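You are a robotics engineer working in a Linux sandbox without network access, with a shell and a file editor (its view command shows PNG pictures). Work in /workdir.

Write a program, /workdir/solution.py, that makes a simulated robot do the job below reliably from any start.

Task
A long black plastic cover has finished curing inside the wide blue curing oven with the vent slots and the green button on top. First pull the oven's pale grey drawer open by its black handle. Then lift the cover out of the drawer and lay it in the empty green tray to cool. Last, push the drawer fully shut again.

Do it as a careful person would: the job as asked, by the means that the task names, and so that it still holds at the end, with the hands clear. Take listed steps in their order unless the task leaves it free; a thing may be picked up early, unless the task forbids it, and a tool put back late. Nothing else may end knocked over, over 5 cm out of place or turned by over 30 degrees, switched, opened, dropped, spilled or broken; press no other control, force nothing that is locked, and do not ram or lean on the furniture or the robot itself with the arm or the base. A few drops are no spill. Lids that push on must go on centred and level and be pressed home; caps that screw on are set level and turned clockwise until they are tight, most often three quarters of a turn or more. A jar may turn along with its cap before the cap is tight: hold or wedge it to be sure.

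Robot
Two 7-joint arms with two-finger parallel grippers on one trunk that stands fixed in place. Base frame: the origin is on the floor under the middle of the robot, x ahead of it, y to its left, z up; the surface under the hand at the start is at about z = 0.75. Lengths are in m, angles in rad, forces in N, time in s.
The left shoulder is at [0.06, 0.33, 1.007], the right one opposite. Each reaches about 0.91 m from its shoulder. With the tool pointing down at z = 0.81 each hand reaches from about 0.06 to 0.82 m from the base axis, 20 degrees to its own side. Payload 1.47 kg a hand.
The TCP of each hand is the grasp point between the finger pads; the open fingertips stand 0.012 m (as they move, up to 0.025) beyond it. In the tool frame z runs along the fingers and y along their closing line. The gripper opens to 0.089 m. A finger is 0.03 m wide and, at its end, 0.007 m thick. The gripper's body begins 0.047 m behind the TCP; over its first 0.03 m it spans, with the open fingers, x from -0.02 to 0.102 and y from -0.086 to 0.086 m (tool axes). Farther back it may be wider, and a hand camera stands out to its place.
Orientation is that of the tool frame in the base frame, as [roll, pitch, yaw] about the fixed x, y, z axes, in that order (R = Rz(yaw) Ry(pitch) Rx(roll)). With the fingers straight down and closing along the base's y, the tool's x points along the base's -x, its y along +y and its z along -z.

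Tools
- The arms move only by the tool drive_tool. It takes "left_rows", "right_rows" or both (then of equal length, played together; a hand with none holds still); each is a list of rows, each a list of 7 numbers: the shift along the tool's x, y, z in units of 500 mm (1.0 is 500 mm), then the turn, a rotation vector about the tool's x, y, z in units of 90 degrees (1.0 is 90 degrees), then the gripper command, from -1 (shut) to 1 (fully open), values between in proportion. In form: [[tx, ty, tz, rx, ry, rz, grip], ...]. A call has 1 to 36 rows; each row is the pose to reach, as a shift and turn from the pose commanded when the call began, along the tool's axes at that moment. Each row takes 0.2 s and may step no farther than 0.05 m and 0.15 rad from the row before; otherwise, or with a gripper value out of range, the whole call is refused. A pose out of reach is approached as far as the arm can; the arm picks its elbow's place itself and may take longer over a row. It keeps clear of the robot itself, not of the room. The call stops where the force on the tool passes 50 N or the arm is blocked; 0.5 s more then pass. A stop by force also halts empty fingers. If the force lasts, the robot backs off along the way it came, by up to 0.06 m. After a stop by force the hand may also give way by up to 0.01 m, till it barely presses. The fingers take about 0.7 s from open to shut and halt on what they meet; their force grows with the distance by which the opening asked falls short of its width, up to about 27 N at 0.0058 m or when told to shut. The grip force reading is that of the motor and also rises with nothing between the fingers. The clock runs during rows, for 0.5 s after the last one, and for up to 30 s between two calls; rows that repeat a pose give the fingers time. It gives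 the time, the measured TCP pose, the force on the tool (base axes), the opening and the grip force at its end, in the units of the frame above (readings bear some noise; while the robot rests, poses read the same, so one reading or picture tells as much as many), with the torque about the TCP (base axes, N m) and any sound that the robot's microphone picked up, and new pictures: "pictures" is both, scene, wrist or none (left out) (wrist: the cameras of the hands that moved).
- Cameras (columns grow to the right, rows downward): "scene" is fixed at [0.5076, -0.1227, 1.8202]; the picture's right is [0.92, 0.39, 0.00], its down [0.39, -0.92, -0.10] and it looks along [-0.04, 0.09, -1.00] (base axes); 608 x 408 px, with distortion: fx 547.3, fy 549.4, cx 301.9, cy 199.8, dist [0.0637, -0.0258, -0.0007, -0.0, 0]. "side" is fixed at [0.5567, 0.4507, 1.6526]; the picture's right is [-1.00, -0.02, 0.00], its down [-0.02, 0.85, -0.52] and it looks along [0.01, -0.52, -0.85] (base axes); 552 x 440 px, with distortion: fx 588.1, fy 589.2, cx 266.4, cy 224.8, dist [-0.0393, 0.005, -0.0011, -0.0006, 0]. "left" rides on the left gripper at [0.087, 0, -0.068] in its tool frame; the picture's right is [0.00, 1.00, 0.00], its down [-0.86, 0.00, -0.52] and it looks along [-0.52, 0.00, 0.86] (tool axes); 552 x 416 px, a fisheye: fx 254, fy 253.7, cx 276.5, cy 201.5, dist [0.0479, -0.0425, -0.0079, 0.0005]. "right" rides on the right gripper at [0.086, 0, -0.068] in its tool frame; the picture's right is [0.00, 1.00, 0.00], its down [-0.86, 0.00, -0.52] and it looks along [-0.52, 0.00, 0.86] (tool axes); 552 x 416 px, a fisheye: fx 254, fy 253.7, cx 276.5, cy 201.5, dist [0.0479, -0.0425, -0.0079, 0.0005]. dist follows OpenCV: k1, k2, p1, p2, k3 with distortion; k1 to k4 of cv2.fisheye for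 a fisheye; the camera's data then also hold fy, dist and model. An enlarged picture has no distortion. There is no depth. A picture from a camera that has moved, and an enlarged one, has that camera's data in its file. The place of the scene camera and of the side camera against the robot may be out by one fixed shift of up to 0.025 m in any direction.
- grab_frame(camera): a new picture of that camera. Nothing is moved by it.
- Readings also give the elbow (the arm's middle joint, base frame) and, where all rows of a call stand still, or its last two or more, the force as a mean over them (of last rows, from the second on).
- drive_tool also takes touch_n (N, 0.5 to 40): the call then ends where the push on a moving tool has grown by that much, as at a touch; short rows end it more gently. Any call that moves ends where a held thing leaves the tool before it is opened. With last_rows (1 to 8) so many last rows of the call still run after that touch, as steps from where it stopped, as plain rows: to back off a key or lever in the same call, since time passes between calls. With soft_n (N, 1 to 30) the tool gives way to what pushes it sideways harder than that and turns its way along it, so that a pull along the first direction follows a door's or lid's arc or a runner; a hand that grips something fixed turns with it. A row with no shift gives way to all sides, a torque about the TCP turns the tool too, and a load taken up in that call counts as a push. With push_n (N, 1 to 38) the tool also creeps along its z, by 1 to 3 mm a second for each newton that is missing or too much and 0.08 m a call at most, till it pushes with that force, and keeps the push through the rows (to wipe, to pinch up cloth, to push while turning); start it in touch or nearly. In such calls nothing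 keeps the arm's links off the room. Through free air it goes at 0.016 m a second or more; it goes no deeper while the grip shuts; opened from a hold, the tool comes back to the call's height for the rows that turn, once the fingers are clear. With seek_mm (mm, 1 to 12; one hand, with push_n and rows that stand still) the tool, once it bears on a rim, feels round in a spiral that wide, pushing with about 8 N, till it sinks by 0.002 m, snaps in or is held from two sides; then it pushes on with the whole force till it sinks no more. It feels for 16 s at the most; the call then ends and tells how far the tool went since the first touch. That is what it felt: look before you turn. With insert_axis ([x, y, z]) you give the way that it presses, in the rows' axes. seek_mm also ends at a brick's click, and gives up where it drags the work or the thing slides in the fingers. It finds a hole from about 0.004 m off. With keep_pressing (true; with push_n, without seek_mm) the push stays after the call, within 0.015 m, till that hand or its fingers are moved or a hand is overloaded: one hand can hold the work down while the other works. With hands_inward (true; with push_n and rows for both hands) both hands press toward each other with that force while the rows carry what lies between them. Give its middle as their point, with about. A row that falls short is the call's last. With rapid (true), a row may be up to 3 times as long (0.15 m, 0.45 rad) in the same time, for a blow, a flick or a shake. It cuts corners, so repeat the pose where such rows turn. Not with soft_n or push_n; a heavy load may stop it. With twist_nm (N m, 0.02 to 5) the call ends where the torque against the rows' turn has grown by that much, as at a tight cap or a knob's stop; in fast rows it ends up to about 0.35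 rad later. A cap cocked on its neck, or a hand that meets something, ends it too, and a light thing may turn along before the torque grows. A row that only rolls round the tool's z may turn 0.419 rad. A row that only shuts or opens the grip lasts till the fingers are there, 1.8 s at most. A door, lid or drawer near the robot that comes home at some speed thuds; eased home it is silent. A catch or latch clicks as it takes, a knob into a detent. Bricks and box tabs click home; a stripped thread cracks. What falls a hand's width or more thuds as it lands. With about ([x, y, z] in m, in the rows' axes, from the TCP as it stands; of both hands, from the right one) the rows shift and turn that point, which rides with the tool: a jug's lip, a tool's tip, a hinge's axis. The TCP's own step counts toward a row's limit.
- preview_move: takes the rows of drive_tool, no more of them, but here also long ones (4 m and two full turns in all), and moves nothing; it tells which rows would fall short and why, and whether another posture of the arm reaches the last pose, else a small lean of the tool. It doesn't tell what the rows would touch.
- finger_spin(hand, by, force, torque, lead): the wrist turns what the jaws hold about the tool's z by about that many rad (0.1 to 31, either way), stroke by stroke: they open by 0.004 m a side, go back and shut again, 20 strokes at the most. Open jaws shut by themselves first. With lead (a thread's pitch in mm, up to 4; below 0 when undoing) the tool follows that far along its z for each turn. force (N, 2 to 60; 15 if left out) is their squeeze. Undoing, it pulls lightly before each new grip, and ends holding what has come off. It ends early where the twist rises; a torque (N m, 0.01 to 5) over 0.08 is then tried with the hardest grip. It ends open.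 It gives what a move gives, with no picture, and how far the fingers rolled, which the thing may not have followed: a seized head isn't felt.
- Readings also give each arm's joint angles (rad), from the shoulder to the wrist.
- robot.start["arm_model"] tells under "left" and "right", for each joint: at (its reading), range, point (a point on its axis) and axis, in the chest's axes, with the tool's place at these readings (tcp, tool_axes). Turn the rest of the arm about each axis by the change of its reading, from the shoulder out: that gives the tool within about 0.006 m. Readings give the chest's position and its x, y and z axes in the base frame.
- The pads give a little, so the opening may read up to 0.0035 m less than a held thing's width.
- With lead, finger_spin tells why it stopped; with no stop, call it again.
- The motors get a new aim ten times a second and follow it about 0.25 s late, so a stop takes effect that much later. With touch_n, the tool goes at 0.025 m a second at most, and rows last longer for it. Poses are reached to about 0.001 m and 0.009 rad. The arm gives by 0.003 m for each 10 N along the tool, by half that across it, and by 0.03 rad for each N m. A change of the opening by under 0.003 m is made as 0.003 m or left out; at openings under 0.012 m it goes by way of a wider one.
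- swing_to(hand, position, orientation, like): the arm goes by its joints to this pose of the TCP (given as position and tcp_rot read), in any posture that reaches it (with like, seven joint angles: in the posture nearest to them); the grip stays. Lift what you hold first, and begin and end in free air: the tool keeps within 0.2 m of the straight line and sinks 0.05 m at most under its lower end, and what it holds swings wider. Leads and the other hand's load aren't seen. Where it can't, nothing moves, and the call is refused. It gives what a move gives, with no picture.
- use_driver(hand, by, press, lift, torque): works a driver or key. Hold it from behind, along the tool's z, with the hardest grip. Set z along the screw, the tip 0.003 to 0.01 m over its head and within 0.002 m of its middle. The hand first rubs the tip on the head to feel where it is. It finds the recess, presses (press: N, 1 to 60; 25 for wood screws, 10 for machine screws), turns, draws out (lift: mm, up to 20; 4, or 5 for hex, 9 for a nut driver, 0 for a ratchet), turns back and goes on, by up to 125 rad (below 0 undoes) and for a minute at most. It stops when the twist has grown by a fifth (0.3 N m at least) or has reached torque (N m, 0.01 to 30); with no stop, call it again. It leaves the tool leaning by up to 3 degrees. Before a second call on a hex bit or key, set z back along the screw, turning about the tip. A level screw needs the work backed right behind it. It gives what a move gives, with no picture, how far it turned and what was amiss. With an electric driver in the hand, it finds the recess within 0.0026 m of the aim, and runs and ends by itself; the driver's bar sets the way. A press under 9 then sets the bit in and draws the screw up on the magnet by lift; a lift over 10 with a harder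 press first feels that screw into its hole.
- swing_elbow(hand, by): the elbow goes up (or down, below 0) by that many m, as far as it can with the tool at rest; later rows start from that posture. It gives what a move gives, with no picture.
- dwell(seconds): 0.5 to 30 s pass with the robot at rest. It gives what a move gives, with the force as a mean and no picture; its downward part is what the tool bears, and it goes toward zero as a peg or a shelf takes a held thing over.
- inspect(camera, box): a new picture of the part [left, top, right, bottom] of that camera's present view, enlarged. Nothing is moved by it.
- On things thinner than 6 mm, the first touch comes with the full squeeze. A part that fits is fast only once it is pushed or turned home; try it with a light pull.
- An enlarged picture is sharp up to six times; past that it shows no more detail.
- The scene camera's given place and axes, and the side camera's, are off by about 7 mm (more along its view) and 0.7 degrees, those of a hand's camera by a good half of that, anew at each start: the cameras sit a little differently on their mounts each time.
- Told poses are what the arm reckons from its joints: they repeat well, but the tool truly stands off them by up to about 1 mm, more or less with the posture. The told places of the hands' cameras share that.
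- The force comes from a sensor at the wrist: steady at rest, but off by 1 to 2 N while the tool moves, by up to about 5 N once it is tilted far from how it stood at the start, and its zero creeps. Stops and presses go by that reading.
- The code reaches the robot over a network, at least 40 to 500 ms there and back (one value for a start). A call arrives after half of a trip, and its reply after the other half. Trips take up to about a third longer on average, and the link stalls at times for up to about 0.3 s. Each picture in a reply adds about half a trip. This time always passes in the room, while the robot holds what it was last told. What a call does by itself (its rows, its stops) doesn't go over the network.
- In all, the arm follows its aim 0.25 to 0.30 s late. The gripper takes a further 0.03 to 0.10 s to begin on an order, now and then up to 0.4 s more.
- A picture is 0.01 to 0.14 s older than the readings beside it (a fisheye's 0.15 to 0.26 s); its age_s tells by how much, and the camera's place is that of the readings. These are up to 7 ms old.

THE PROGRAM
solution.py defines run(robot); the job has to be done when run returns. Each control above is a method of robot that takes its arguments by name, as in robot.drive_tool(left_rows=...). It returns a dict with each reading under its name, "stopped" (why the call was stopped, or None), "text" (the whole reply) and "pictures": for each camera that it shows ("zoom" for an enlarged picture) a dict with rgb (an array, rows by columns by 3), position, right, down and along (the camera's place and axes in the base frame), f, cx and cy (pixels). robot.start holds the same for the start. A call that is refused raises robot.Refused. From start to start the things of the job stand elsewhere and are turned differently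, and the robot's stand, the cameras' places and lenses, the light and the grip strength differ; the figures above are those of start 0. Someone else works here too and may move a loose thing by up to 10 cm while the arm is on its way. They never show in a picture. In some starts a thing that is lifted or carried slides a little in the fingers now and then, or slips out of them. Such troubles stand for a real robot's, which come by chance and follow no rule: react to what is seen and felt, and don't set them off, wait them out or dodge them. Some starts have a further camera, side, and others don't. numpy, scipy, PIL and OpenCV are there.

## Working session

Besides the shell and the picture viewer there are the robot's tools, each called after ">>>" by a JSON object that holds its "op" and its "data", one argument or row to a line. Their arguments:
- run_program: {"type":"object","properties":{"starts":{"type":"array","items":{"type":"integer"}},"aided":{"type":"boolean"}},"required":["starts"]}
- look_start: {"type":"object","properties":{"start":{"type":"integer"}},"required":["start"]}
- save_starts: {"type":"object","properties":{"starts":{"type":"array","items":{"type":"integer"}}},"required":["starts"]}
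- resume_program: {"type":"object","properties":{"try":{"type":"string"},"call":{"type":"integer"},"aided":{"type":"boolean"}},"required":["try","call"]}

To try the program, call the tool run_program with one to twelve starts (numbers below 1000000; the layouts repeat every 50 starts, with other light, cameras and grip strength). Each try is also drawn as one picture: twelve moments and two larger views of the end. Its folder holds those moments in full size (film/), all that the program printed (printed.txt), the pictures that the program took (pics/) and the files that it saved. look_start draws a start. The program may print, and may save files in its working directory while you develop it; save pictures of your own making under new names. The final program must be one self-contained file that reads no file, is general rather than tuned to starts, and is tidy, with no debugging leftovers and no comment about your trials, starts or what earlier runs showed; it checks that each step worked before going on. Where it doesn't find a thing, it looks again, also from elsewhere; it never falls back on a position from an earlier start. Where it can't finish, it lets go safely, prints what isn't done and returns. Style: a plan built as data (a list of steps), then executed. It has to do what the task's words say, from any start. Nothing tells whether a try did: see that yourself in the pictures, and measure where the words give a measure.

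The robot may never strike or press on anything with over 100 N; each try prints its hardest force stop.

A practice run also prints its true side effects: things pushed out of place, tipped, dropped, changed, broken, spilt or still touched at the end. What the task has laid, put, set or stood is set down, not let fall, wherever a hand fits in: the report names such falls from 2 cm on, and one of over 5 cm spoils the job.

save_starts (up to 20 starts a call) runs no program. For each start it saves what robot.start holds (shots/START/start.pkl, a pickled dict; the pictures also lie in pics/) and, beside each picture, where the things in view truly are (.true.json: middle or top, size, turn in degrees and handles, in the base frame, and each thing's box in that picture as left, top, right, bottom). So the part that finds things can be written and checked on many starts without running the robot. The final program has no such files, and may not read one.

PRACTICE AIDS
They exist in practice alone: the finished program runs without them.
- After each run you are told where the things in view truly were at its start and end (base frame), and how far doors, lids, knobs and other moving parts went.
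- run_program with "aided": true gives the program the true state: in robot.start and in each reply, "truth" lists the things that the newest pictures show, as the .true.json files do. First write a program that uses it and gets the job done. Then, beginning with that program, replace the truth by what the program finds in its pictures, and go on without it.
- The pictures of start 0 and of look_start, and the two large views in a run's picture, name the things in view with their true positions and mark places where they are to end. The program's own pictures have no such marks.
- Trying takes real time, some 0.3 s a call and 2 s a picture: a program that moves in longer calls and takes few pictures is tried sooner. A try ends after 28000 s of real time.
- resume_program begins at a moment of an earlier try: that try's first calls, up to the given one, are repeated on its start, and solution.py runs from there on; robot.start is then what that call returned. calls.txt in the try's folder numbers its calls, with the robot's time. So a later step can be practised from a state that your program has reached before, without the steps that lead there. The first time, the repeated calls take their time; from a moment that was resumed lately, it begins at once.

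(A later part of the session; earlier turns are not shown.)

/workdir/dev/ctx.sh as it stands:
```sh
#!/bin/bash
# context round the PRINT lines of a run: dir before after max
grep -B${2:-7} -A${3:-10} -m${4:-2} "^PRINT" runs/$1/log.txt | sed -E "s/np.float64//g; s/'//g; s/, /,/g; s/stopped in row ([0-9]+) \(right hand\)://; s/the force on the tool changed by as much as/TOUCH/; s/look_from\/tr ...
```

>>> {"op": "run_program", "data": {
  "starts": [73,76,79,52,53,54],
  "aided": true
}}

```text
start 73: the program ran to its end; ended at 190 s after 95 calls; force stops 0; side effects: none; picture: runs/016_start73/film.png
truly, at the start (base frame, m): curing box drawer middle [0.938, -0.12, 0.784], slid to 0.0 (shut 0.0, open 0.17); black yoke cover middle [0.947, -0.126, 0.78], turned -92.0 degrees; green pass tray top [0.464, 0.05, 0.754], turned 0.0 degrees; green pass tray middle [0.464, 0.05, 0.765], turned 0.0 degrees; driver board middle [0.496, -0.24, 0.762], turned -88.0 degrees; board brush middle [0.654, 0.03, 0.767], turned -90.0 degrees; lamp head middle [0.674, -0.2, 0.778], turned -82.0 degrees; white-dot hub bearing middle [0.74, 0.215, 0.775], slid to 0.0 (shut 0.0, open 0.007); white-dot spindle hub middle [0.74, 0.215, 0.761], turned -90.0 degrees; lamp head middle [0.684, -0.275, 0.778], turned -100.0 degrees; sponge middle [0.649, -0.095, 0.765]; alcohol pad middle [0.72, 0.0, 0.757], turned -90.0 degrees; yellow-dot hub bearing middle [0.745, 0.275, 0.775], slid to 0.0 (shut 0.0, open 0.007); yellow-dot spindle hub middle [0.745, 0.275, 0.761], turned -90.0 degrees; white spacer middle [0.778, 0.162, 0.768], turned -90.0 degrees; lamp head middle [0.625, 0.445, 0.778], turned -84.0 degrees
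truly, at the end (base frame, m): curing box drawer middle [0.938, -0.12, 0.784], slid to -0.0 (shut 0.0, open 0.17); black yoke cover middle [0.46, 0.045, 0.765], turned -90.0 degrees; green pass tray top [0.464, 0.05, 0.754], turned 0.0 degrees; driver board middle [0.495, -0.24, 0.762], turned -88.0 degrees; lamp head middle [0.662, -0.202, 0.778], turned -71.0 degrees; lamp head middle [0.684, -0.275, 0.778], turned -100.0 degrees; lamp head middle [0.625, 0.445, 0.778], turned -84.0 degrees; lamp head middle [0.62, 0.515, 0.778], turned -84.0 degrees; sponge middle [0.649, -0.095, 0.765]; lamp head middle [0.715, 0.435, 0.778], turned -87.0 degrees; red-dot hub bearing middle [0.74, 0.335, 0.775], slid to 0.0 (shut 0.0, open 0.007); lamp head middle [0.71, 0.51, 0.778], turned -101.0 degrees; yellow-dot hub bearing middle [0.745, 0.275, 0.775], slid to 0.0 (shut 0.0, open 0.007); red-dot spindle hub middle [0.74, 0.335, 0.761], turned -90.0 degrees; motor pinion middle [0.618, 0.625, 0.782], turned to -0.0 degrees (shut 0.0, open 360.0); yellow-dot spindle hub middle [0.745, 0.275, 0.761], turned -90.0 degrees
truly, parts that move: curing box drawer slides from 0 (shut) to 170 (open) mm: 0 at the start, 0 to 168.6 on the way, -0 at the end; white-dot hub bearing slides from 0 (shut) to 7 (open) mm: 0 at the start, 0 to 0 on the way, 0 at the end; yellow-dot hub bearing slides from 0 (shut) to 7 (open) mm: 0 at the start, 0 to 0 on the way, 0 at the end; motor pinion turns from 0 (shut) to 360 (open) degrees: -0 at the start, -0 to -0 on the way, -0 at the end; curing box start button slides from 0 (shut) to 4 (open) mm: -0 at the start, -0 to -0 on the way, -0 at the end; red-dot hub bearing slides from 0 (shut) to 7 (open) mm: 0 at the start, 0 to 0 on the way,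 0 at the end; press ram slides from 0 (shut) to 50 (open) mm: 0 at the start, 0 to 0 on the way, 0 at the end; press lever turns from 0 (shut) to 110 (open) degrees: -0 at the start, -0 to -0 on the way, -0 at the end

start 76: the program ran to its end; ended at 323 s after 191 calls; force stops 0; side effects: head was pushed out of place; alcohol dish was pushed out of place; picture: runs/016_start76/film.png
truly, at the start (base frame, m): curing box drawer middle [0.888, -0.07, 0.784], slid to 0.0 (shut 0.0, open 0.17); black yoke cover middle [0.94, -0.124, 0.78], turned 123.0 degrees; green pass tray top [0.451, 0.1, 0.754], turned 0.0 degrees; green pass tray middle [0.451, 0.1, 0.765], turned 0.0 degrees; driver board middle [0.483, -0.19, 0.762], turned -88.0 degrees; board brush middle [0.641, 0.08, 0.767], turned -90.0 degrees; sponge middle [0.636, -0.045, 0.765]; white-dot hub bearing middle [0.69, 0.265, 0.775], slid to 0.0 (shut 0.0, open 0.007); white-dot spindle hub middle [0.69, 0.265, 0.761], turned -90.0 degrees; alcohol pad middle [0.707, 0.05, 0.757], turned -90.0 degrees; lamp head middle [0.671, -0.225, 0.778], turned -100.0 degrees; lamp head middle [0.661, -0.15, 0.778], turned -82.0 degrees; white spacer middle [0.728, 0.212, 0.768], turned -90.0 degrees; yellow-dot hub bearing middle [0.695, 0.325, 0.775], slid to 0.0 (shut 0.0, open 0.007); yellow-dot spindle hub middle [0.695, 0.325, 0.761], turned -90.0 degrees; white spacer middle [0.749, 0.249, 0.768], turned -90.0 degrees
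truly, at the end (base frame, m): curing box drawer middle [0.888, -0.07, 0.784], slid to -0.0 (shut 0.0, open 0.17); black yoke cover middle [0.452, 0.099, 0.765], turned 91.0 degrees; green pass tray top [0.451, 0.1, 0.754], turned 0.0 degrees; driver board middle [0.483, -0.19, 0.762], turned -88.0 degrees; lamp head middle [0.575, 0.495, 0.778], turned -84.0 degrees; lamp head middle [0.671, -0.225, 0.778], turned -99.0 degrees; lamp head middle [0.57, 0.565, 0.778], turned -84.0 degrees; lamp head middle [0.665, 0.485, 0.778], turned -87.0 degrees; red-dot hub bearing middle [0.69, 0.385, 0.775], slid to 0.0 (shut 0.0, open 0.007); yellow-dot hub bearing middle [0.695, 0.325, 0.775], slid to 0.0 (shut 0.0, open 0.007); red-dot spindle hub middle [0.69, 0.385, 0.761], turned -90.0 degrees; lamp head middle [0.66, 0.56, 0.778], turned -101.0 degrees; yellow-dot spindle hub middle [0.695, 0.325, 0.761], turned -90.0 degrees; white-dot hub bearing middle [0.69, 0.265, 0.775], slid to 0.0 (shut 0.0, open 0.007); sponge middle [0.636, -0.045, 0.765]; white-dot spindle hub middle [0.69, 0.265, 0.761], turned -90.0 degrees
truly, parts that move: curing box drawer slides from 0 (shut) to 170 (open) mm: 0 at the start, 0 to 136.7 on the way, -0 at the end; white-dot hub bearing slides from 0 (shut) to 7 (open) mm: 0 at the start, 0 to 0 on the way, 0 at the end; yellow-dot hub bearing slides from 0 (shut) to 7 (open) mm: 0 at the start, 0 to 0 on the way, 0 at the end; motor pinion turns from 0 (shut) to 360 (open) degrees: -0 at the start, -0 to -0 on the way, -0 at the end; curing box start button slides from 0 (shut) to 4 (open) mm: -0 at the start, -0 to -0 on the way, -0 at the end; red-dot hub bearing slides from 0 (shut) to 7 (open) mm: 0 at the start, 0 to 0 on the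 way, 0 at the end; press ram slides from 0 (shut) to 50 (open) mm: 0 at the start, 0 to 0 on the way, 0 at the end; press lever turns from 0 (shut) to 110 (open) degrees: -0 at the start, -0 to -0 on the way, -0 at the end
set the lamp head out of the drawer's way: stopped in row 7 (right hand): the held thing left the tool; the commanded pose is now the measured one
set the lamp head out of the drawer's way: the hand did not get where it was sent
set the lamp head out of the drawer's way: the hand did not get where it was sent
set the lamp head out of the drawer's way: no clear grip on the lamp head is in reach
Not done: set the lamp head out of the drawer's way
put the lamp head back: no clear grip on the lamp head is in reach
Not done: put the lamp head back
put the pad back: the pad does not rest on the bench there
put the pad back: the pad was not found again
Not done: put the pad back

start 79: the program ran to its end; ended at 266 s after 145 calls; force stops 0; side effects: alcohol dish was pushed out of place; picture: runs/016_start79/film.png
truly, at the start (base frame, m): curing box drawer middle [0.838, -0.07, 0.784], slid to 0.0 (shut 0.0, open 0.17); black yoke cover middle [0.874, -0.036, 0.78], turned -82.0 degrees; green pass tray top [0.404, 0.1, 0.754], turned 0.0 degrees; green pass tray middle [0.404, 0.1, 0.765], turned 0.0 degrees; driver board middle [0.436, -0.19, 0.762], turned -88.0 degrees; board brush middle [0.594, 0.08, 0.767], turned -90.0 degrees; white-dot hub bearing middle [0.64, 0.265, 0.775], slid to 0.0 (shut 0.0, open 0.007); lamp head middle [0.624, -0.225, 0.778], turned -100.0 degrees; lamp head middle [0.614, -0.15, 0.778], turned -82.0 degrees; white-dot spindle hub middle [0.64, 0.265, 0.761], turned -90.0 degrees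; sponge middle [0.589, -0.045, 0.765]; white spacer middle [0.678, 0.212, 0.768], turned -90.0 degrees; alcohol pad middle [0.66, 0.05, 0.757], turned -90.0 degrees; yellow-dot hub bearing middle [0.645, 0.325, 0.775], slid to 0.0 (shut 0.0, open 0.007); yellow-dot spindle hub middle [0.645, 0.325, 0.761], turned -90.0 degrees; white spacer middle [0.699, 0.249, 0.768], turned -90.0 degrees
truly, at the end (base frame, m): curing box drawer middle [0.838, -0.07, 0.784], slid to -0.0 (shut 0.0, open 0.17); black yoke cover middle [0.403, 0.102, 0.765], turned -90.0 degrees; green pass tray top [0.404, 0.1, 0.754], turned 0.0 degrees; alcohol pad middle [0.453, -0.186, 0.772], turned -108.0 degrees; driver board middle [0.436, -0.19, 0.762], turned -88.0 degrees; lamp head middle [0.624, -0.226, 0.778], turned -99.0 degrees; lamp head middle [0.615, -0.15, 0.778], turned -82.0 degrees; lamp head middle [0.525, 0.495, 0.778], turned -84.0 degrees; lamp head middle [0.52, 0.565, 0.778], turned -84.0 degrees; lamp head middle [0.615, 0.485, 0.778], turned -87.0 degrees; red-dot hub bearing middle [0.64, 0.385, 0.775], slid to 0.0 (shut 0.0, open 0.007); sponge middle [0.589, -0.045, 0.765]; yellow-dot hub bearing middle [0.645, 0.325, 0.775], slid to 0.0 (shut 0.0, open 0.007); red-dot spindle hub middle [0.64, 0.385, 0.761], turned -90.0 degrees; lamp head middle [0.61, 0.56, 0.778], turned -101.0 degrees; yellow-dot spindle hub middle [0.645, 0.325, 0.761], turned -90.0 degrees
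truly, parts that move: curing box drawer slides from 0 (shut) to 170 (open) mm: 0 at the start, 0 to 165.2 on the way, -0 at the end; white-dot hub bearing slides from 0 (shut) to 7 (open) mm: 0 at the start, 0 to 0 on the way, 0 at the end; yellow-dot hub bearing slides from 0 (shut) to 7 (open) mm: 0 at the start, 0 to 0 on the way, 0 at the end; motor pinion turns from 0 (shut) to 360 (open) degrees: -0 at the start, -0 to -0 on the way, -0 at the end; red-dot hub bearing slides from 0 (shut) to 7 (open) mm: 0 at the start, 0 to 0 on the way, 0 at the end; curing box start button slides from 0 (shut) to 4 (open) mm: -0 at the start, -0 to -0 on the way, -0 at the end; press ram slides from 0 (shut) to 50 (open) mm: 0 at the start, 0 to 0 on the way, 0 at the end; press lever turns from 0 (shut) to 110 (open) degrees: -0 at the start, -0 to -0 on the way, -0 at the end
set the pad out of the drawer's way: stopped in row 6 (right hand): the held thing left the tool; the commanded pose is now the measured one
set the pad out of the drawer's way: the pad was not found again
Not done: set the pad out of the drawer's way
put the pad back: no clear grip on the pad is in reach
Not done: put the pad back

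start 52: the program ran to its end; ended at 133 s after 58 calls; force stops 0; side effects: none; picture: runs/016_start52/film.png
truly, at the start (base frame, m): curing box drawer middle [0.888, -0.07, 0.784], slid to 0.0 (shut 0.0, open 0.17); black yoke cover middle [0.925, -0.082, 0.78], turned -74.0 degrees; green pass tray top [0.332, 0.1, 0.754], turned 0.0 degrees; board brush middle [0.522, 0.08, 0.767], turned -90.0 degrees; lamp head middle [0.542, -0.15, 0.778], turned -82.0 degrees; lamp head middle [0.552, -0.225, 0.778], turned -100.0 degrees; driver board middle [0.364, -0.19, 0.762], turned -88.0 degrees; green pass tray middle [0.332, 0.1, 0.765], turned 0.0 degrees; sponge middle [0.517, -0.045, 0.765]; alcohol pad middle [0.588, 0.05, 0.757], turned -90.0 degrees; white-dot hub bearing middle [0.69, 0.265, 0.775], slid to 0.0 (shut 0.0, open 0.007); white-dot spindle hub middle [0.69, 0.265, 0.761], turned -90.0 degrees; white spacer middle [0.728, 0.212, 0.768], turned -90.0 degrees; yellow-dot hub bearing middle [0.695, 0.325, 0.775], slid to 0.0 (shut 0.0, open 0.007); yellow-dot spindle hub middle [0.695, 0.325, 0.761], turned -90.0 degrees; white spacer middle [0.749, 0.249, 0.768], turned -90.0 degrees
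truly, at the end (base frame, m): curing box drawer middle [0.888, -0.07, 0.784], slid to -0.0 (shut 0.0, open 0.17); black yoke cover middle [0.33, 0.101, 0.765], turned -89.0 degrees; green pass tray top [0.332, 0.1, 0.754], turned 0.0 degrees; lamp head middle [0.552, -0.225, 0.778], turned -100.0 degrees; lamp head middle [0.542, -0.15, 0.778], turned -82.0 degrees; driver board middle [0.364, -0.19, 0.762], turned -88.0 degrees; sponge middle [0.517, -0.045, 0.765]; lamp head middle [0.575, 0.495, 0.778], turned -84.0 degrees; lamp head middle [0.57, 0.565, 0.778], turned -84.0 degrees; motor lead middle [0.385, -0.638, 0.764]; green pass tray middle [0.332, 0.1, 0.765], turned 0.0 degrees
truly, parts that move: curing box drawer slides from 0 (shut) to 170 (open) mm: 0 at the start, 0 to 170 on the way, -0 at the end; white-dot hub bearing slides from 0 (shut) to 7 (open) mm: 0 at the start, 0 to 0 on the way, 0 at the end; yellow-dot hub bearing slides from 0 (shut) to 7 (open) mm: 0 at the start, 0 to 0 on the way, 0 at the end; motor pinion turns from 0 (shut) to 360 (open) degrees: -0 at the start, -0 to -0 on the way, -0 at the end; curing box start button slides from 0 (shut) to 4 (open) mm: -0 at the start, -0 to -0 on the way, -0 at the end; press ram slides from 0 (shut) to 50 (open) mm: 0 at the start, 0 to 0 on the way, 0 at the end; press lever turns from 0 (shut) to 110 (open) degrees: -0 at the start, -0 to -0 on the way, -0 at the end

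start 53: the program ran to its end; ended at 124 s after 58 calls; force stops 0; side effects: none; picture: runs/016_start53/film.png
truly, at the start (base frame, m): curing box drawer middle [0.888, -0.02, 0.784], slid to 0.0 (shut 0.0, open 0.17); black yoke cover middle [0.941, -0.01, 0.78], turned 121.0 degrees; green pass tray top [0.314, 0.15, 0.754], turned 0.0 degrees; lamp head middle [0.534, -0.175, 0.778], turned -100.0 degrees; lamp head middle [0.524, -0.1, 0.778], turned -82.0 degrees; board brush middle [0.504, 0.13, 0.767], turned -90.0 degrees; sponge middle [0.499, 0.005, 0.765]; driver board middle [0.346, -0.14, 0.762], turned -88.0 degrees; alcohol pad middle [0.57, 0.1, 0.757], turned -90.0 degrees; green pass tray middle [0.314, 0.15, 0.765], turned 0.0 degrees; white-dot hub bearing middle [0.69, 0.315, 0.775], slid to 0.0 (shut 0.0, open 0.007); white-dot spindle hub middle [0.69, 0.315, 0.761], turned -90.0 degrees; yellow-dot hub bearing middle [0.695, 0.375, 0.775], slid to 0.0 (shut 0.0, open 0.007); white spacer middle [0.728, 0.262, 0.768], turned -90.0 degrees; curing box start button middle [0.89, -0.14, 0.88], slid to -0.0 (shut 0.0, open 0.004); yellow-dot spindle hub middle [0.695, 0.375, 0.761], turned -90.0 degrees
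truly, at the end (base frame, m): curing box drawer middle [0.888, -0.02, 0.784], slid to -0.0 (shut 0.0, open 0.17); black yoke cover middle [0.312, 0.148, 0.765], turned 90.0 degrees; green pass tray top [0.314, 0.15, 0.754], turned 0.0 degrees; lamp head middle [0.534, -0.175, 0.778], turned -100.0 degrees; lamp head middle [0.524, -0.1, 0.778], turned -82.0 degrees; driver board middle [0.346, -0.14, 0.762], turned -88.0 degrees; motor lead middle [0.385, -0.588, 0.764]; sponge middle [0.499, 0.005, 0.765]; lamp head middle [0.575, 0.545, 0.778], turned -84.0 degrees; white connector middle [0.295, -0.586, 0.753], turned 178.0 degrees; lamp head middle [0.57, 0.615, 0.778], turned -84.0 degrees; green pass tray middle [0.314, 0.15, 0.765], turned 0.0 degrees
truly, parts that move: curing box drawer slides from 0 (shut) to 170 (open) mm: 0 at the start, 0 to 170 on the way, -0 at the end; white-dot hub bearing slides from 0 (shut) to 7 (open) mm: 0 at the start, 0 to 0 on the way, 0 at the end; yellow-dot hub bearing slides from 0 (shut) to 7 (open) mm: 0 at the start, 0 to 0 on the way, 0 at the end; curing box start button slides from 0 (shut) to 4 (open) mm: -0 at the start, -0 to -0 on the way, -0 at the end; red-dot hub bearing slides from 0 (shut) to 7 (open) mm: 0 at the start, 0 to 0 on the way, 0 at the end; press ram slides from 0 (shut) to 50 (open) mm: 0 at the start, 0 to 0 on the way, 0 at the end; press lever turns from 0 (shut) to 110 (open) degrees: -0 at the start, -0 to -0 on the way, -0 at the end

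start 54: the program ran to its end; ended at 118 s after 58 calls; force stops 0; side effects: none; picture: runs/016_start54/film.png
truly, at the start (base frame, m): curing box drawer middle [0.888, -0.07, 0.784], slid to 0.0 (shut 0.0, open 0.17); black yoke cover middle [0.918, -0.057, 0.78], turned -85.0 degrees; green pass tray top [0.314, 0.1, 0.754], turned 0.0 degrees; white-dot hub bearing middle [0.69, 0.265, 0.775], slid to 0.0 (shut 0.0, open 0.007); white-dot spindle hub middle [0.69, 0.265, 0.761], turned -90.0 degrees; white spacer middle [0.728, 0.212, 0.768], turned -90.0 degrees; board brush middle [0.504, 0.08, 0.767], turned -90.0 degrees; alcohol pad middle [0.57, 0.05, 0.757], turned -90.0 degrees; yellow-dot hub bearing middle [0.695, 0.325, 0.775], slid to 0.0 (shut 0.0, open 0.007); white spacer middle [0.749, 0.249, 0.768], turned -90.0 degrees; white spacer middle [0.737, 0.291, 0.768], turned -90.0 degrees; press ram middle [0.85, 0.28, 0.915], slid to 0.0 (shut 0.0, open 0.05); yellow-dot spindle hub middle [0.695, 0.325, 0.761], turned -90.0 degrees; lid middle [0.815, 0.165, 0.791], turned -90.0 degrees; white spacer middle [0.758, 0.314, 0.768], turned -90.0 degrees; red-dot hub bearing middle [0.69, 0.385, 0.775], slid to 0.0 (shut 0.0, open 0.007)
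truly, at the end (base frame, m): curing box drawer middle [0.888, -0.07, 0.784], slid to -0.0 (shut 0.0, open 0.17); black yoke cover middle [0.311, 0.099, 0.765], turned -90.0 degrees; green pass tray top [0.314, 0.1, 0.754], turned 0.0 degrees; lamp head middle [0.534, -0.225, 0.778], turned -100.0 degrees; lamp head middle [0.524, -0.15, 0.778], turned -82.0 degrees; driver board middle [0.346, -0.19, 0.762], turned -88.0 degrees; sponge middle [0.499, -0.045, 0.765]; lamp head middle [0.575, 0.495, 0.778], turned -84.0 degrees; lamp head middle [0.57, 0.565, 0.778], turned -84.0 degrees; motor lead middle [0.385, -0.638, 0.764]; green pass tray middle [0.314, 0.1, 0.765], turned 0.0 degrees
truly, parts that move: curing box drawer slides from 0 (shut) to 170 (open) mm: 0 at the start, 0 to 170 on the way, -0 at the end; white-dot hub bearing slides from 0 (shut) to 7 (open) mm: 0 at the start, 0 to 0 on the way, 0 at the end; yellow-dot hub bearing slides from 0 (shut) to 7 (open) mm: 0 at the start, 0 to 0 on the way, 0 at the end; press ram slides from 0 (shut) to 50 (open) mm: 0 at the start, 0 to 0 on the way, 0 at the end; red-dot hub bearing slides from 0 (shut) to 7 (open) mm: 0 at the start, 0 to 0 on the way, 0 at the end; motor pinion turns from 0 (shut) to 360 (open) degrees: -0 at the start, -0 to -0 on the way, -0 at the end; curing box start button slides from 0 (shut) to 4 (open) mm: -0 at the start, -0 to -0 on the way, -0 at the end; press lever turns from 0 (shut) to 110 (open) degrees: -0 at the start, -0 to -0 on the way, -0 at the end
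```

```bash
cd /workdir && W=200 dev/ctx.sh 016_start76 14 6 2; echo ------; grep -E '^(ROUTE|GRIP|PRINT)' runs/016_start76/log.txt | sed 's/np.float64//g' | cut -c1-220; echo -----; W=200 dev/ctx.sh 016_start79 12 14 1
```

```text
FIT [(pad,[0.3698,-0.3298,-0.0117],[-0.2,0.2,0.3])] []
ROUTE lamp head [ 0.671  -0.2253 -0.1642] (array([0.7173,0.1557]),array([ 0.7173,-0.2253]),np.float32(0.071))
GRIP Grip(spot=(0,0),width=0.056,opening=0.074,depth=0.024,lean=45,cant=0.0,bias=0.0) (0.511,0.0148) 0.0s
  36 68.9 set_aside/shift/take/rise/move [0.3693,-0.326,0.9199] F [0.1,0.5,0.0] w 0.0887  
  37 71.7 set_aside/shift/take/move [0.6549,-0.229,0.9093] F [-0.3,0.5,0.2] w 0.0887  
VIEW 11 call 38 set_aside/shift/take/look_from/view right
SEARCH set_aside/shift/take/sight lamp head 1  [(0.47,0)] 0.1s
FIT [(lamp head,[0.6707,-0.2254,-0.179],[-0.3,-0.4,-0.3])] []
  39 72.9 set_aside/shift/take/move [0.6697,-0.2294,0.91] F [-0.5,0.7,0.1] w 0.0749  
  40 74.5 set_aside/shift/take/move [0.6698,-0.2306,0.8495] F [-0.4,0.8,0.3] w 0.0749  
  41 77.1 set_aside/shift/take/feel [0.6696,-0.2301,0.8003] F [-0.4,0.5,0.2] w 0.0749  
  42 78.5 set_aside/shift/take/move [0.6698,-0.2301,0.8006] F [-0.5,0.7,0.2] w 0.056  
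ROUTE lamp head [ 0.6707 -0.2254 -0.179 ] (array([0.7173,0.1557]),array([ 0.7173,-0.2254]),np.float32(0.071))
  43 80.4 set_aside/shift/carry/move [0.6692,-0.2296,0.8605] F [-0.5,0.8,-0.2] w 0.0007  the held thing left the tool; the commanded  
PRINT set the lamp head out of the drawers way:  the held thing left the tool; the commanded pose is now the measured one
  44 81.8 let_go [0.6694,-0.2296,0.8604] F [-0.4,0.6,0.0] w 0.0  
  45 83.2 let_go [0.6693,-0.2296,0.9202] F [-0.5,0.6,0.1] w 0.0  
  46 85.3 set_aside/find_again/look_down/move [0.7001,-0.3749,0.9799] F [-0.3,0.6,-0.2] w 0.0887  
VIEW 12 call 47 set_aside/find_again/look_down/look_from/view right
  48 87.4 set_aside/find_again/look_down/move [0.5801,-0.2546,0.9802] F [-0.1,0.5,0.0] w 0.0887  
VIEW 13 call 49 set_aside/find_again/look_down/look_from/view right
--
GRIP Grip(spot=(0,0),width=0.056,opening=0.071,depth=0.024,lean=50,cant=0.0,bias=0.0014999999999999996) (0.555,0.0103) 0.1s
  67 114.4 set_aside/shift/take/rise/move [0.4841,-0.093,0.9203] F [0.0,0.3,-0.3] w 0.0887  
  68 117.0 set_aside/shift/take/move [0.6487,-0.156,0.9094] F [-0.5,1.0,-0.3] w 0.0887  
VIEW 17 call 69 set_aside/shift/take/look_from/view right
SEARCH set_aside/shift/take/sight lamp head 1  [(0.45,0)] 0.1s
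FIT [(lamp head,[0.6612,-0.1504,0.1344],[0.2,-0.4,-0.3])] []
  70 118.2 set_aside/shift/take/move [0.663,-0.1571,0.909] F [-0.6,0.9,0.1] w 0.0707  
  71 119.6 set_aside/shift/take/move [0.6636,-0.1575,0.8496] F [-0.3,1.3,0.0] w 0.0707  
  72 122.5 set_aside/shift/take/feel [0.6644,-0.1571,0.7996] F [-0.5,1.0,0.0] w 0.0707  
  73 123.8 set_aside/shift/take/move [0.6643,-0.1571,0.7997] F [-0.3,1.2,-0.1] w 0.056  
ROUTE lamp head [ 0.6612 -0.1504  0.1344] (array([0.7113,0.1497]),array([ 0.7113,-0.1504]),np.float32(0.015))
  74 124.9 set_aside/shift/carry/move [0.6644,-0.1567,0.8149] F [-0.4,1.0,-1.1] w 0.056  
  75 126.1 set_aside/shift/carry/move [0.7112,-0.1574,0.8137] F [-0.6,1.1,-1.1] w 0.056  
  76 129.9 set_aside/shift/carry/move [0.7103,0.1049,0.8135] F [-0.4,0.9,-1.3] w 0.056  [: row 15 (row 15: the arm is stretched; short by 0.019 m and 0.0 rad)]
PRINT set the lamp head out of the drawers way: the hand did not get where it was sent
  77 131.3 let_go [0.7104,0.1047,0.8135] F [-0.4,0.9,-1.3] w 0.056  
  78 133.0 let_go/feel [0.7095,0.1046,0.7997] F [-0.2,0.8,-0.4] w 0.056  TOUCH  
  79 134.4 let_go [0.7098,0.1055,0.7996] F [-0.5,1.0,-0.1] w 0.0664  
  80 136.8 let_go [0.7006,0.0989,0.9202] F [-0.3,1.3,0.1] w 0.0664  
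  81 138.8 set_aside/find_again/look_down/move [0.7088,-0.0512,0.9801] F [-0.2,0.5,0.1] w 0.0887  
VIEW 18 call 82 set_aside/find_again/look_down/look_from/view right
------
ROUTE pad [ 0.7062  0.049  -0.0068] (array([ 0.3693, -0.3303]), array([ 0.5377, -0.1407]), np.float32(0.071))
GRIP Grip(spot=(0, 0), width=0.06, opening=0.072, depth=0.002, lean=25, cant=0.0, bias=0.0029999999999999996) (0.632, 0.0061) 0.6s
ROUTE pad [ 0.7068  0.0495 -0.0021] (array([ 0.3693, -0.3303]), array([ 0.538 , -0.1404]), np.float32(0.071))
ROUTE lamp head [ 0.671  -0.2253 -0.1642] (array([0.7173, 0.1557]), array([ 0.7173, -0.2253]), np.float32(0.071))
GRIP Grip(spot=(0, 0), width=0.056, opening=0.074, depth=0.024, lean=45, cant=0.0, bias=0.0) (0.511, 0.0148) 0.0s
ROUTE lamp head [ 0.6707 -0.2254 -0.179 ] (array([0.7173, 0.1557]), array([ 0.7173, -0.2254]), np.float32(0.071))
PRINT set the lamp head out of the drawer's way: stopped in row 7 (right hand): the held thing left the tool; the commanded pose is now the measured one
ROUTE lamp head [ 0.6696 -0.2248 -0.1257] (array([ 0.4833, -0.0963]), array([ 0.5764, -0.1606]), np.float32(0.071))
GRIP Grip(spot=(0, 0), width=0.056, opening=0.071, depth=0.024, lean=5, cant=0.0, bias=0.0014999999999999996) (0.54, 0.0152) 0.1s
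ROUTE lamp head [ 0.6708 -0.2252 -0.1341] (array([ 0.4833, -0.0963]), array([ 0.577 , -0.1608]), np.float32(0.071))
ROUTE lamp head [ 0.6607 -0.1505  0.1376] (array([0.7113, 0.1497]), array([ 0.7113, -0.1505]), np.float32(0.015))
GRIP Grip(spot=(0, 0), width=0.056, opening=0.071, depth=0.024, lean=50, cant=0.0, bias=0.0014999999999999996) (0.555, 0.0103) 0.1s
ROUTE lamp head [ 0.6612 -0.1504  0.1344] (array([0.7113, 0.1497]), array([ 0.7113, -0.1504]), np.float32(0.015))
PRINT set the lamp head out of the drawer's way: the hand did not get where it was sent
ROUTE lamp head [0.708  0.1123 0.1334] (array([0.7113, 0.1497]), array([0.7096, 0.131 ]), np.float32(0.015))
GRIP Grip(spot=(0, 0), width=0.056, opening=0.068, depth=0.024, lean=50, cant=0.0, bias=-0.0029999999999999996) (0.643, 0.006) 0.0s
ROUTE lamp head [0.7093 0.1115 0.133 ] (array([0.7113, 0.1497]), array([0.7103, 0.1306]), np.float32(0.015))
PRINT set the lamp head out of the drawer's way: the hand did not get where it was sent
ROUTE lamp head [0.7069 0.1214 0.1284] (array([0.7113, 0.1497]), array([0.7091, 0.1355]), np.float32(0.015))
GRIP None None 0.0s
PRINT set the lamp head out of the drawer's way: no clear grip on the lamp head is in reach
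PRINT Not done: set the lamp head out of the drawer's way
GRIP Grip(spot=(-0.034, -0.02), width=0.003, opening=0.022, depth=0.005, lean=0, cant=(7.5), bias=0.0) (0.639, 0.0077) 0.6s
GRIP None None 0.0s
PRINT put the lamp head back: no clear grip on the lamp head is in reach
PRINT Not done: put the lamp head back
GRIP Grip(spot=(0, 0), width=0.056, opening=0.074, depth=0.024, lean=0, cant=0.0, bias=0.0) (0.409, 0.0183) 0.0s
ROUTE lamp head [ 0.4833 -0.0956 -0.1573] (array([ 0.671 , -0.2253]), array([ 0.5771, -0.1604]), np.float32(0.04))
GRIP Grip(spot=(0, 0), width=0.06, opening=0.07799999999999999, depth=0.002, lean=25, cant=0.0, bias=0.0) (0.249, 0.0694) 0.3s
ROUTE pad [ 0.3702 -0.3298 -0.0127] (array([0.7062, 0.049 ]), array([ 0.5382, -0.1404]), np.float32(0.13499999))
PRINT put the pad back: the pad does not rest on the bench there
PRINT put the pad back: the pad was not found again
PRINT Not done: put the pad back
-----
  21 43.9 set_aside/shift/take/move [0.6463,0.0525,0.8834] F [0.0,-0.4,-0.2] w 0.0887  
VIEW 9 call 22 set_aside/shift/take/look_from/view right
SEARCH set_aside/shift/take/sight pad 1  [(0.77,0)] 0.0s
FIT [(pad,[0.6598,0.0505,-0.0019],[-0.2,0.5,-0.1])] []
  23 45.1 set_aside/shift/take/move [0.6597,0.0509,0.8837] F [0.4,-0.4,-0.4] w 0.072  
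  24 46.6 set_aside/shift/take/move [0.6638,0.054,0.8241] F [0.1,-0.2,-0.1] w 0.072  
  25 49.4 set_aside/shift/take/feel [0.6623,0.0537,0.7744] F [0.1,-0.5,0.0] w 0.072  
  26 50.8 set_aside/shift/take/move [0.6621,0.0539,0.7749] F [-0.5,-0.8,0.5] w 0.0599  
ROUTE pad [ 0.6598  0.0505 -0.0019] (array([ 0.3132,-0.3358]),array([ 0.4865,-0.1426]),np.float32(0.071))
  27 53.1 set_aside/shift/carry/move [0.663,0.0533,0.8457] F [0.0,-0.3,-1.3] w 0.0599  
  28 56.6 set_aside/shift/carry/move [0.4844,-0.1387,0.8442] F [0.0,-0.3,-1.3] w 0.0599  
  29 58.2 set_aside/shift/carry/move [0.4164,-0.217,0.8443] F [-0.1,-0.3,-0.1] w 0.0  the held thing left the tool; the commanded  
PRINT set the pad out of the drawers way:  the held thing left the tool; the commanded pose is now the measured one
  30 59.7 let_go [0.4164,-0.2171,0.8439] F [0.0,-0.3,-0.2] w 0.0  
  31 61.5 let_go [0.4163,-0.2172,0.9207] F [0.1,-0.1,-0.2] w 0.0  
  32 63.5 set_aside/find_again/look_down/move [0.446,-0.3706,0.9792] F [0.1,-0.4,-0.1] w 0.0887  
VIEW 10 call 33 set_aside/find_again/look_down/look_from/view right
  34 65.8 set_aside/find_again/look_down/move [0.3267,-0.2499,0.9798] F [-0.4,-0.2,-0.1] w 0.0887  
VIEW 11 call 35 set_aside/find_again/look_down/look_from/view right
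  36 67.6 set_aside/find_again/look_down/move [0.4168,-0.2699,0.9803] F [0.1,-0.2,-0.4] w 0.0887  
VIEW 12 call 37 set_aside/find_again/look_down/look_from/view right
SEARCH set_aside/find_again/sight pad 3  [(0.61,3)] 0.3s
SEARCH set_aside/find_again/sight pad 3  [(0.61,3)] 0.7s
PRINT set the pad out of the drawers way: the pad was not found again
  38 70.2 let_go [0.4166,-0.2698,0.9803] F [-0.1,-0.4,-0.2] w 0.0887  
  39 71.1 let_go [0.4166,-0.2698,0.9803] F [0.1,-0.5,-0.3] w 0.0887  
PRINT Not done: set the pad out of the drawers way
```

View /workdir/runs/016_start76/film.png

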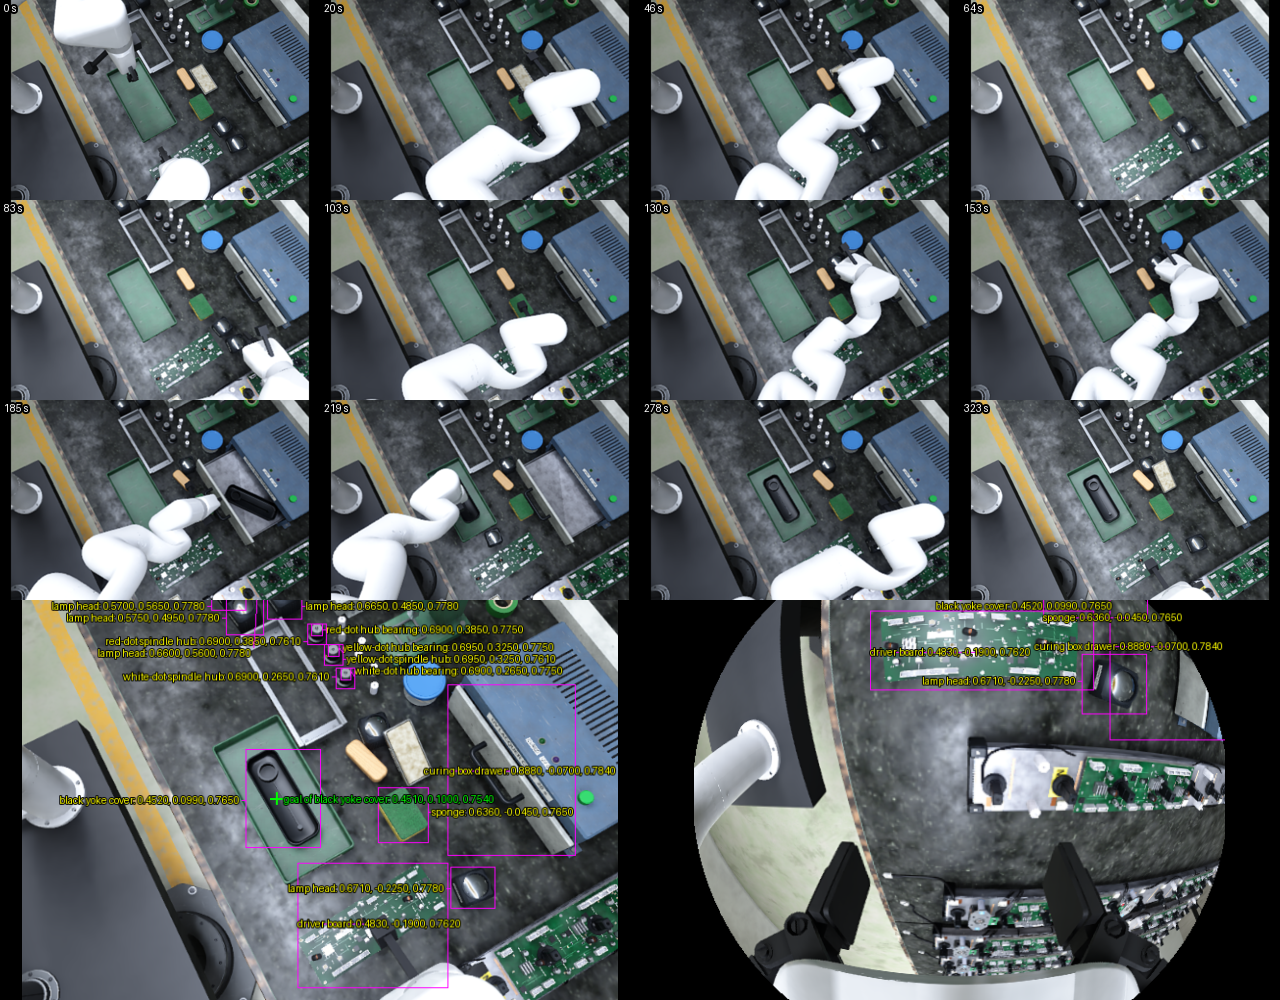

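View /workdir/runs/016_start76/map.png

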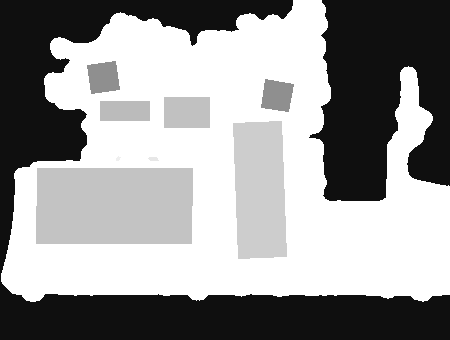

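```bash
cd /workdir && for d in 015_start76 015_start79 015_start56 015_start75 015_start51 014_start21; do echo == $d; grep -E '^(ROUTE|PRINT)' runs/$d/log.txt | sed -E 's/np.float(64|32)//g; s/array//g; s/ +/ /g' | uniq -w 22 | cut -c1-150; done
```

```text
== 015_start76
ROUTE pad [ 0.7052 0.0485 -0.0026] (([ 0.3576, -0.3303]), ([ 0.5314, -0.1409]), (0.071))
ROUTE pad [ 0.7088 0.049 -0.0646] (([ 0.3576, -0.3303]), ([ 0.5332, -0.1406]), (0.071))
ROUTE lamp head [ 0.6708 -0.2255 -0.1727] (([ 0.3876, -0.4503]), ([ 0.3876, -0.2255]), (0.04))
ROUTE lamp head [ 0.6602 -0.1493 0.005 ] (([ 0.4776, -0.1023]), ([ 0.5689, -0.1258]), (0.04))
PRINT set the lamp head out of the drawer's way: stopped in row 1 (right hand): the held thing left the tool; the commanded pose is now the measured o
ROUTE lamp head [ 0.6502 -0.1509 0.1859] (([ 0.3396, -0.1083]), ([ 0.4949, -0.1296]), (0.04))
ROUTE lamp head [ 0.3403 -0.1086 0.178 ] (([ 0.6624, -0.1509]), ([ 0.5013, -0.1298]), (0.04))
ROUTE lamp head [ 0.3887 -0.4494 -0.1883] (([ 0.6722, -0.2272]), ([ 0.3887, -0.2272]), (0.04))
PRINT put the lamp head back: stopped in row 4 (right hand): the held thing left the tool; the commanded pose is now the measured one
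ROUTE lamp head [ 0.3901 -0.4454 -0.2137] (([ 0.6722, -0.2272]), ([ 0.3901, -0.2272]), (0.04))
PRINT put the lamp head back: the lamp head does not rest on the bench there
ROUTE lamp head [ 0.6713 -0.225 1.0791] (([ 0.6722, -0.2272]), ([ 0.6718, -0.2261]), (0.071))
ROUTE pad [ 0.3566 -0.3277 0.0033] (([0.7103, 0.0489]), ([ 0.5334, -0.1394]), (0.071))
== 015_start79
ROUTE pad [0.6583 0.0493 0.0002] (([ 0.3138, -0.3238]), ([ 0.4861, -0.1372]), (0.071))
ROUTE pad [ 0.6619 0.0497 -0.058 ] (([ 0.3138, -0.3238]), ([ 0.4878, -0.137 ]), (0.071))
ROUTE lamp head [ 0.6239 -0.2248 -0.1749] (([ 0.6138, -0.2818]), ([ 0.6188, -0.2533]), (0.015))
ROUTE lamp head [ 0.6135 -0.1492 0.1314] (([ 0.3078, -0.1018]), ([ 0.4607, -0.1255]), (0.04))
PRINT set the lamp head out of the drawer's way: stopped in row 4 (right hand): the held thing left the tool; the commanded pose is now the measured o
ROUTE lamp head [ 0.6164 -0.1476 0.1189] (([ 0.2898, -0.1018]), ([ 0.4531, -0.1247]), (0.04))
ROUTE lamp head [ 0.2911 -0.1015 0.1248] (([ 0.616 , -0.1499]), ([ 0.4536, -0.1257]), (0.04))
PRINT put the lamp head back: stopped in row 8 (right hand): the held thing left the tool; the commanded pose is now the measured one
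ROUTE lamp head [ 0.3838 -0.1077 -1.5609] (([ 0.616 , -0.1499]), ([ 0.4999, -0.1288]), (0.04))
PRINT put the lamp head back: the lamp head does not rest on the bench there
ROUTE lamp head [ 0.6177 -0.1488 0.139 ] (([ 0.616 , -0.1499]), ([ 0.6168, -0.1493]), (0.015))
ROUTE pad [ 0.3126 -0.3234 0.0196] (([0.6634, 0.0496]), ([ 0.488 , -0.1369]), (0.071))
== 015_start56
ROUTE pad [0.7026 0. 0.0001] (([ 0.3655, -0.3794]), ([ 0.534 , -0.1897]), (0.071))
ROUTE pad [0.7042 0.0005 0.0007] (([ 0.3655, -0.3794]), ([ 0.5348, -0.1894]), (0.071))
ROUTE lamp head [ 0.6685 -0.2748 -0.1846] (([ 0.3895, -0.4994]), ([ 0.3895, -0.2748]), (0.04))
ROUTE lamp head [ 0.6579 -0.1992 0.1553] (([ 0.4615, -0.3314]), ([ 0.5597, -0.2653]), (0.04))
ROUTE lamp head [ 0.4641 -0.3304 0.1732] (([ 0.6605, -0.2 ]), ([ 0.5623, -0.2652]), (0.04))
PRINT put the lamp head back: the lamp head does not rest on the bench there
ROUTE lamp head [ 0.3906 -0.4987 -0.2231] (([ 0.6689, -0.2758]), ([ 0.3906, -0.2758]), (0.04))
PRINT put the lamp head back: stopped in row 4 (right hand): the held thing left the tool; the commanded pose is now the measured one
ROUTE lamp head [ 0.3939 -0.4951 -0.2396] (([ 0.6689, -0.2758]), ([ 0.3939, -0.2758]), (0.04))
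PRINT put the lamp head back: the lamp head does not rest on the bench there
ROUTE lamp head [ 0.6698 -0.2916 -0.1476] (([ 0.6689, -0.2758]), ([ 0.6694, -0.2837]), (0.015))
ROUTE pad [ 0.3669 -0.3785 -0.0041] (([0.7072, 0.0005]), ([ 0.5371, -0.189 ]), (0.13499999))
== 015_start75
ROUTE pad [ 0.6897 0.0486 -0.0035] (([ 0.3702, -0.3246]), ([ 0.53 , -0.138]), (0.071))
PRINT set the pad out of the drawer's way: the fingers met something on their way down to the pad
ROUTE pad [ 0.6911 0.0489 -0.0006] (([ 0.3702, -0.3246]), ([ 0.5307, -0.1379]), (0.071))
ROUTE pad [ 0.6914 0.0495 -0.0027] (([ 0.3702, -0.3246]), ([ 0.5308, -0.1376]), (0.071))
ROUTE lamp head [ 0.6551 -0.2251 -0.161 ] (([ 0.6642, -0.2826]), ([ 0.6597, -0.2539]), (0.015))
ROUTE lamp head [ 0.6447 -0.1499 0.1316] (([ 0.4602, -0.2826]), ([ 0.5524, -0.2163]), (0.04))
ROUTE lamp head [ 0.4609 -0.2815 0.1519] (([ 0.6472, -0.1507]), ([ 0.5541, -0.2161]), (0.04))
ROUTE lamp head [ 0.6622 -0.2801 -0.4166] (([ 0.6564, -0.227 ]), ([ 0.6593, -0.2536]), (0.071))
ROUTE pad [ 0.3704 -0.3247 0.0015] (([0.6944, 0.0495]), ([ 0.5324, -0.1376]), (0.071))
== 015_start51
ROUTE pad [ 0.6959 0.0971 -0.0016] (([ 0.3629, -0.2823]), ([ 0.5294, -0.0926]), (0.071))
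ROUTE pad [ 0.6973 0.0979 -0.0072] (([ 0.3629, -0.2823]), ([ 0.5301, -0.0922]), (0.071))
ROUTE lamp head [ 0.6607 -0.1772 -0.188 ] (([ 0.6629, -0.2343]), ([ 0.6618, -0.2057]), (0.015))
ROUTE lamp head [ 0.6505 -0.1019 0.1382] (([ 0.4589, -0.2343]), ([ 0.5547, -0.1681]), (0.04))
ROUTE lamp head [ 0.4592 -0.2342 0.1091] (([ 0.6538, -0.103 ]), ([ 0.5565, -0.1686]), (0.04))
ROUTE lamp head [ 0.6629 -0.2342 -0.2047] (([ 0.6622, -0.1784]), ([ 0.6626, -0.2063]), (0.015))
ROUTE pad [ 0.3631 -0.2815 -0.0061] (([0.7003, 0.0978]), ([ 0.5317, -0.0918]), (0.071))
== 014_start21
ROUTE pad [ 0.6599 0.0992 -0.0039] (([ 0.314 , -0.2743]), ([ 0.487 , -0.0875]), (0.071))
ROUTE pad [ 0.6615 0.0997 -0.0035] (([ 0.314 , -0.2743]), ([ 0.4878, -0.0873]), (0.071))
ROUTE lamp head [ 0.6252 -0.1749 -0.1877] (([ 0.614 , -0.2323]), ([ 0.6196, -0.2036]), (0.015))
ROUTE lamp head [ 0.615 -0.0992 0.1348] (([ 0.41 , -0.2323]), ([ 0.5125, -0.1657]), (0.04))
ROUTE lamp head [ 0.4089 -0.2202 0.2329] (([ 0.6175, -0.1013]), ([ 0.5132, -0.1607]), (0.04))
ROUTE lamp head [ 0.6156 -0.2322 -0.2076] (([ 0.6258, -0.1763]), ([ 0.6207, -0.2042]), (0.071))
ROUTE pad [ 0.3145 -0.2741 -0.0017] (([0.663 , 0.0997]), ([ 0.4888, -0.0872]), (0.049000002))
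```

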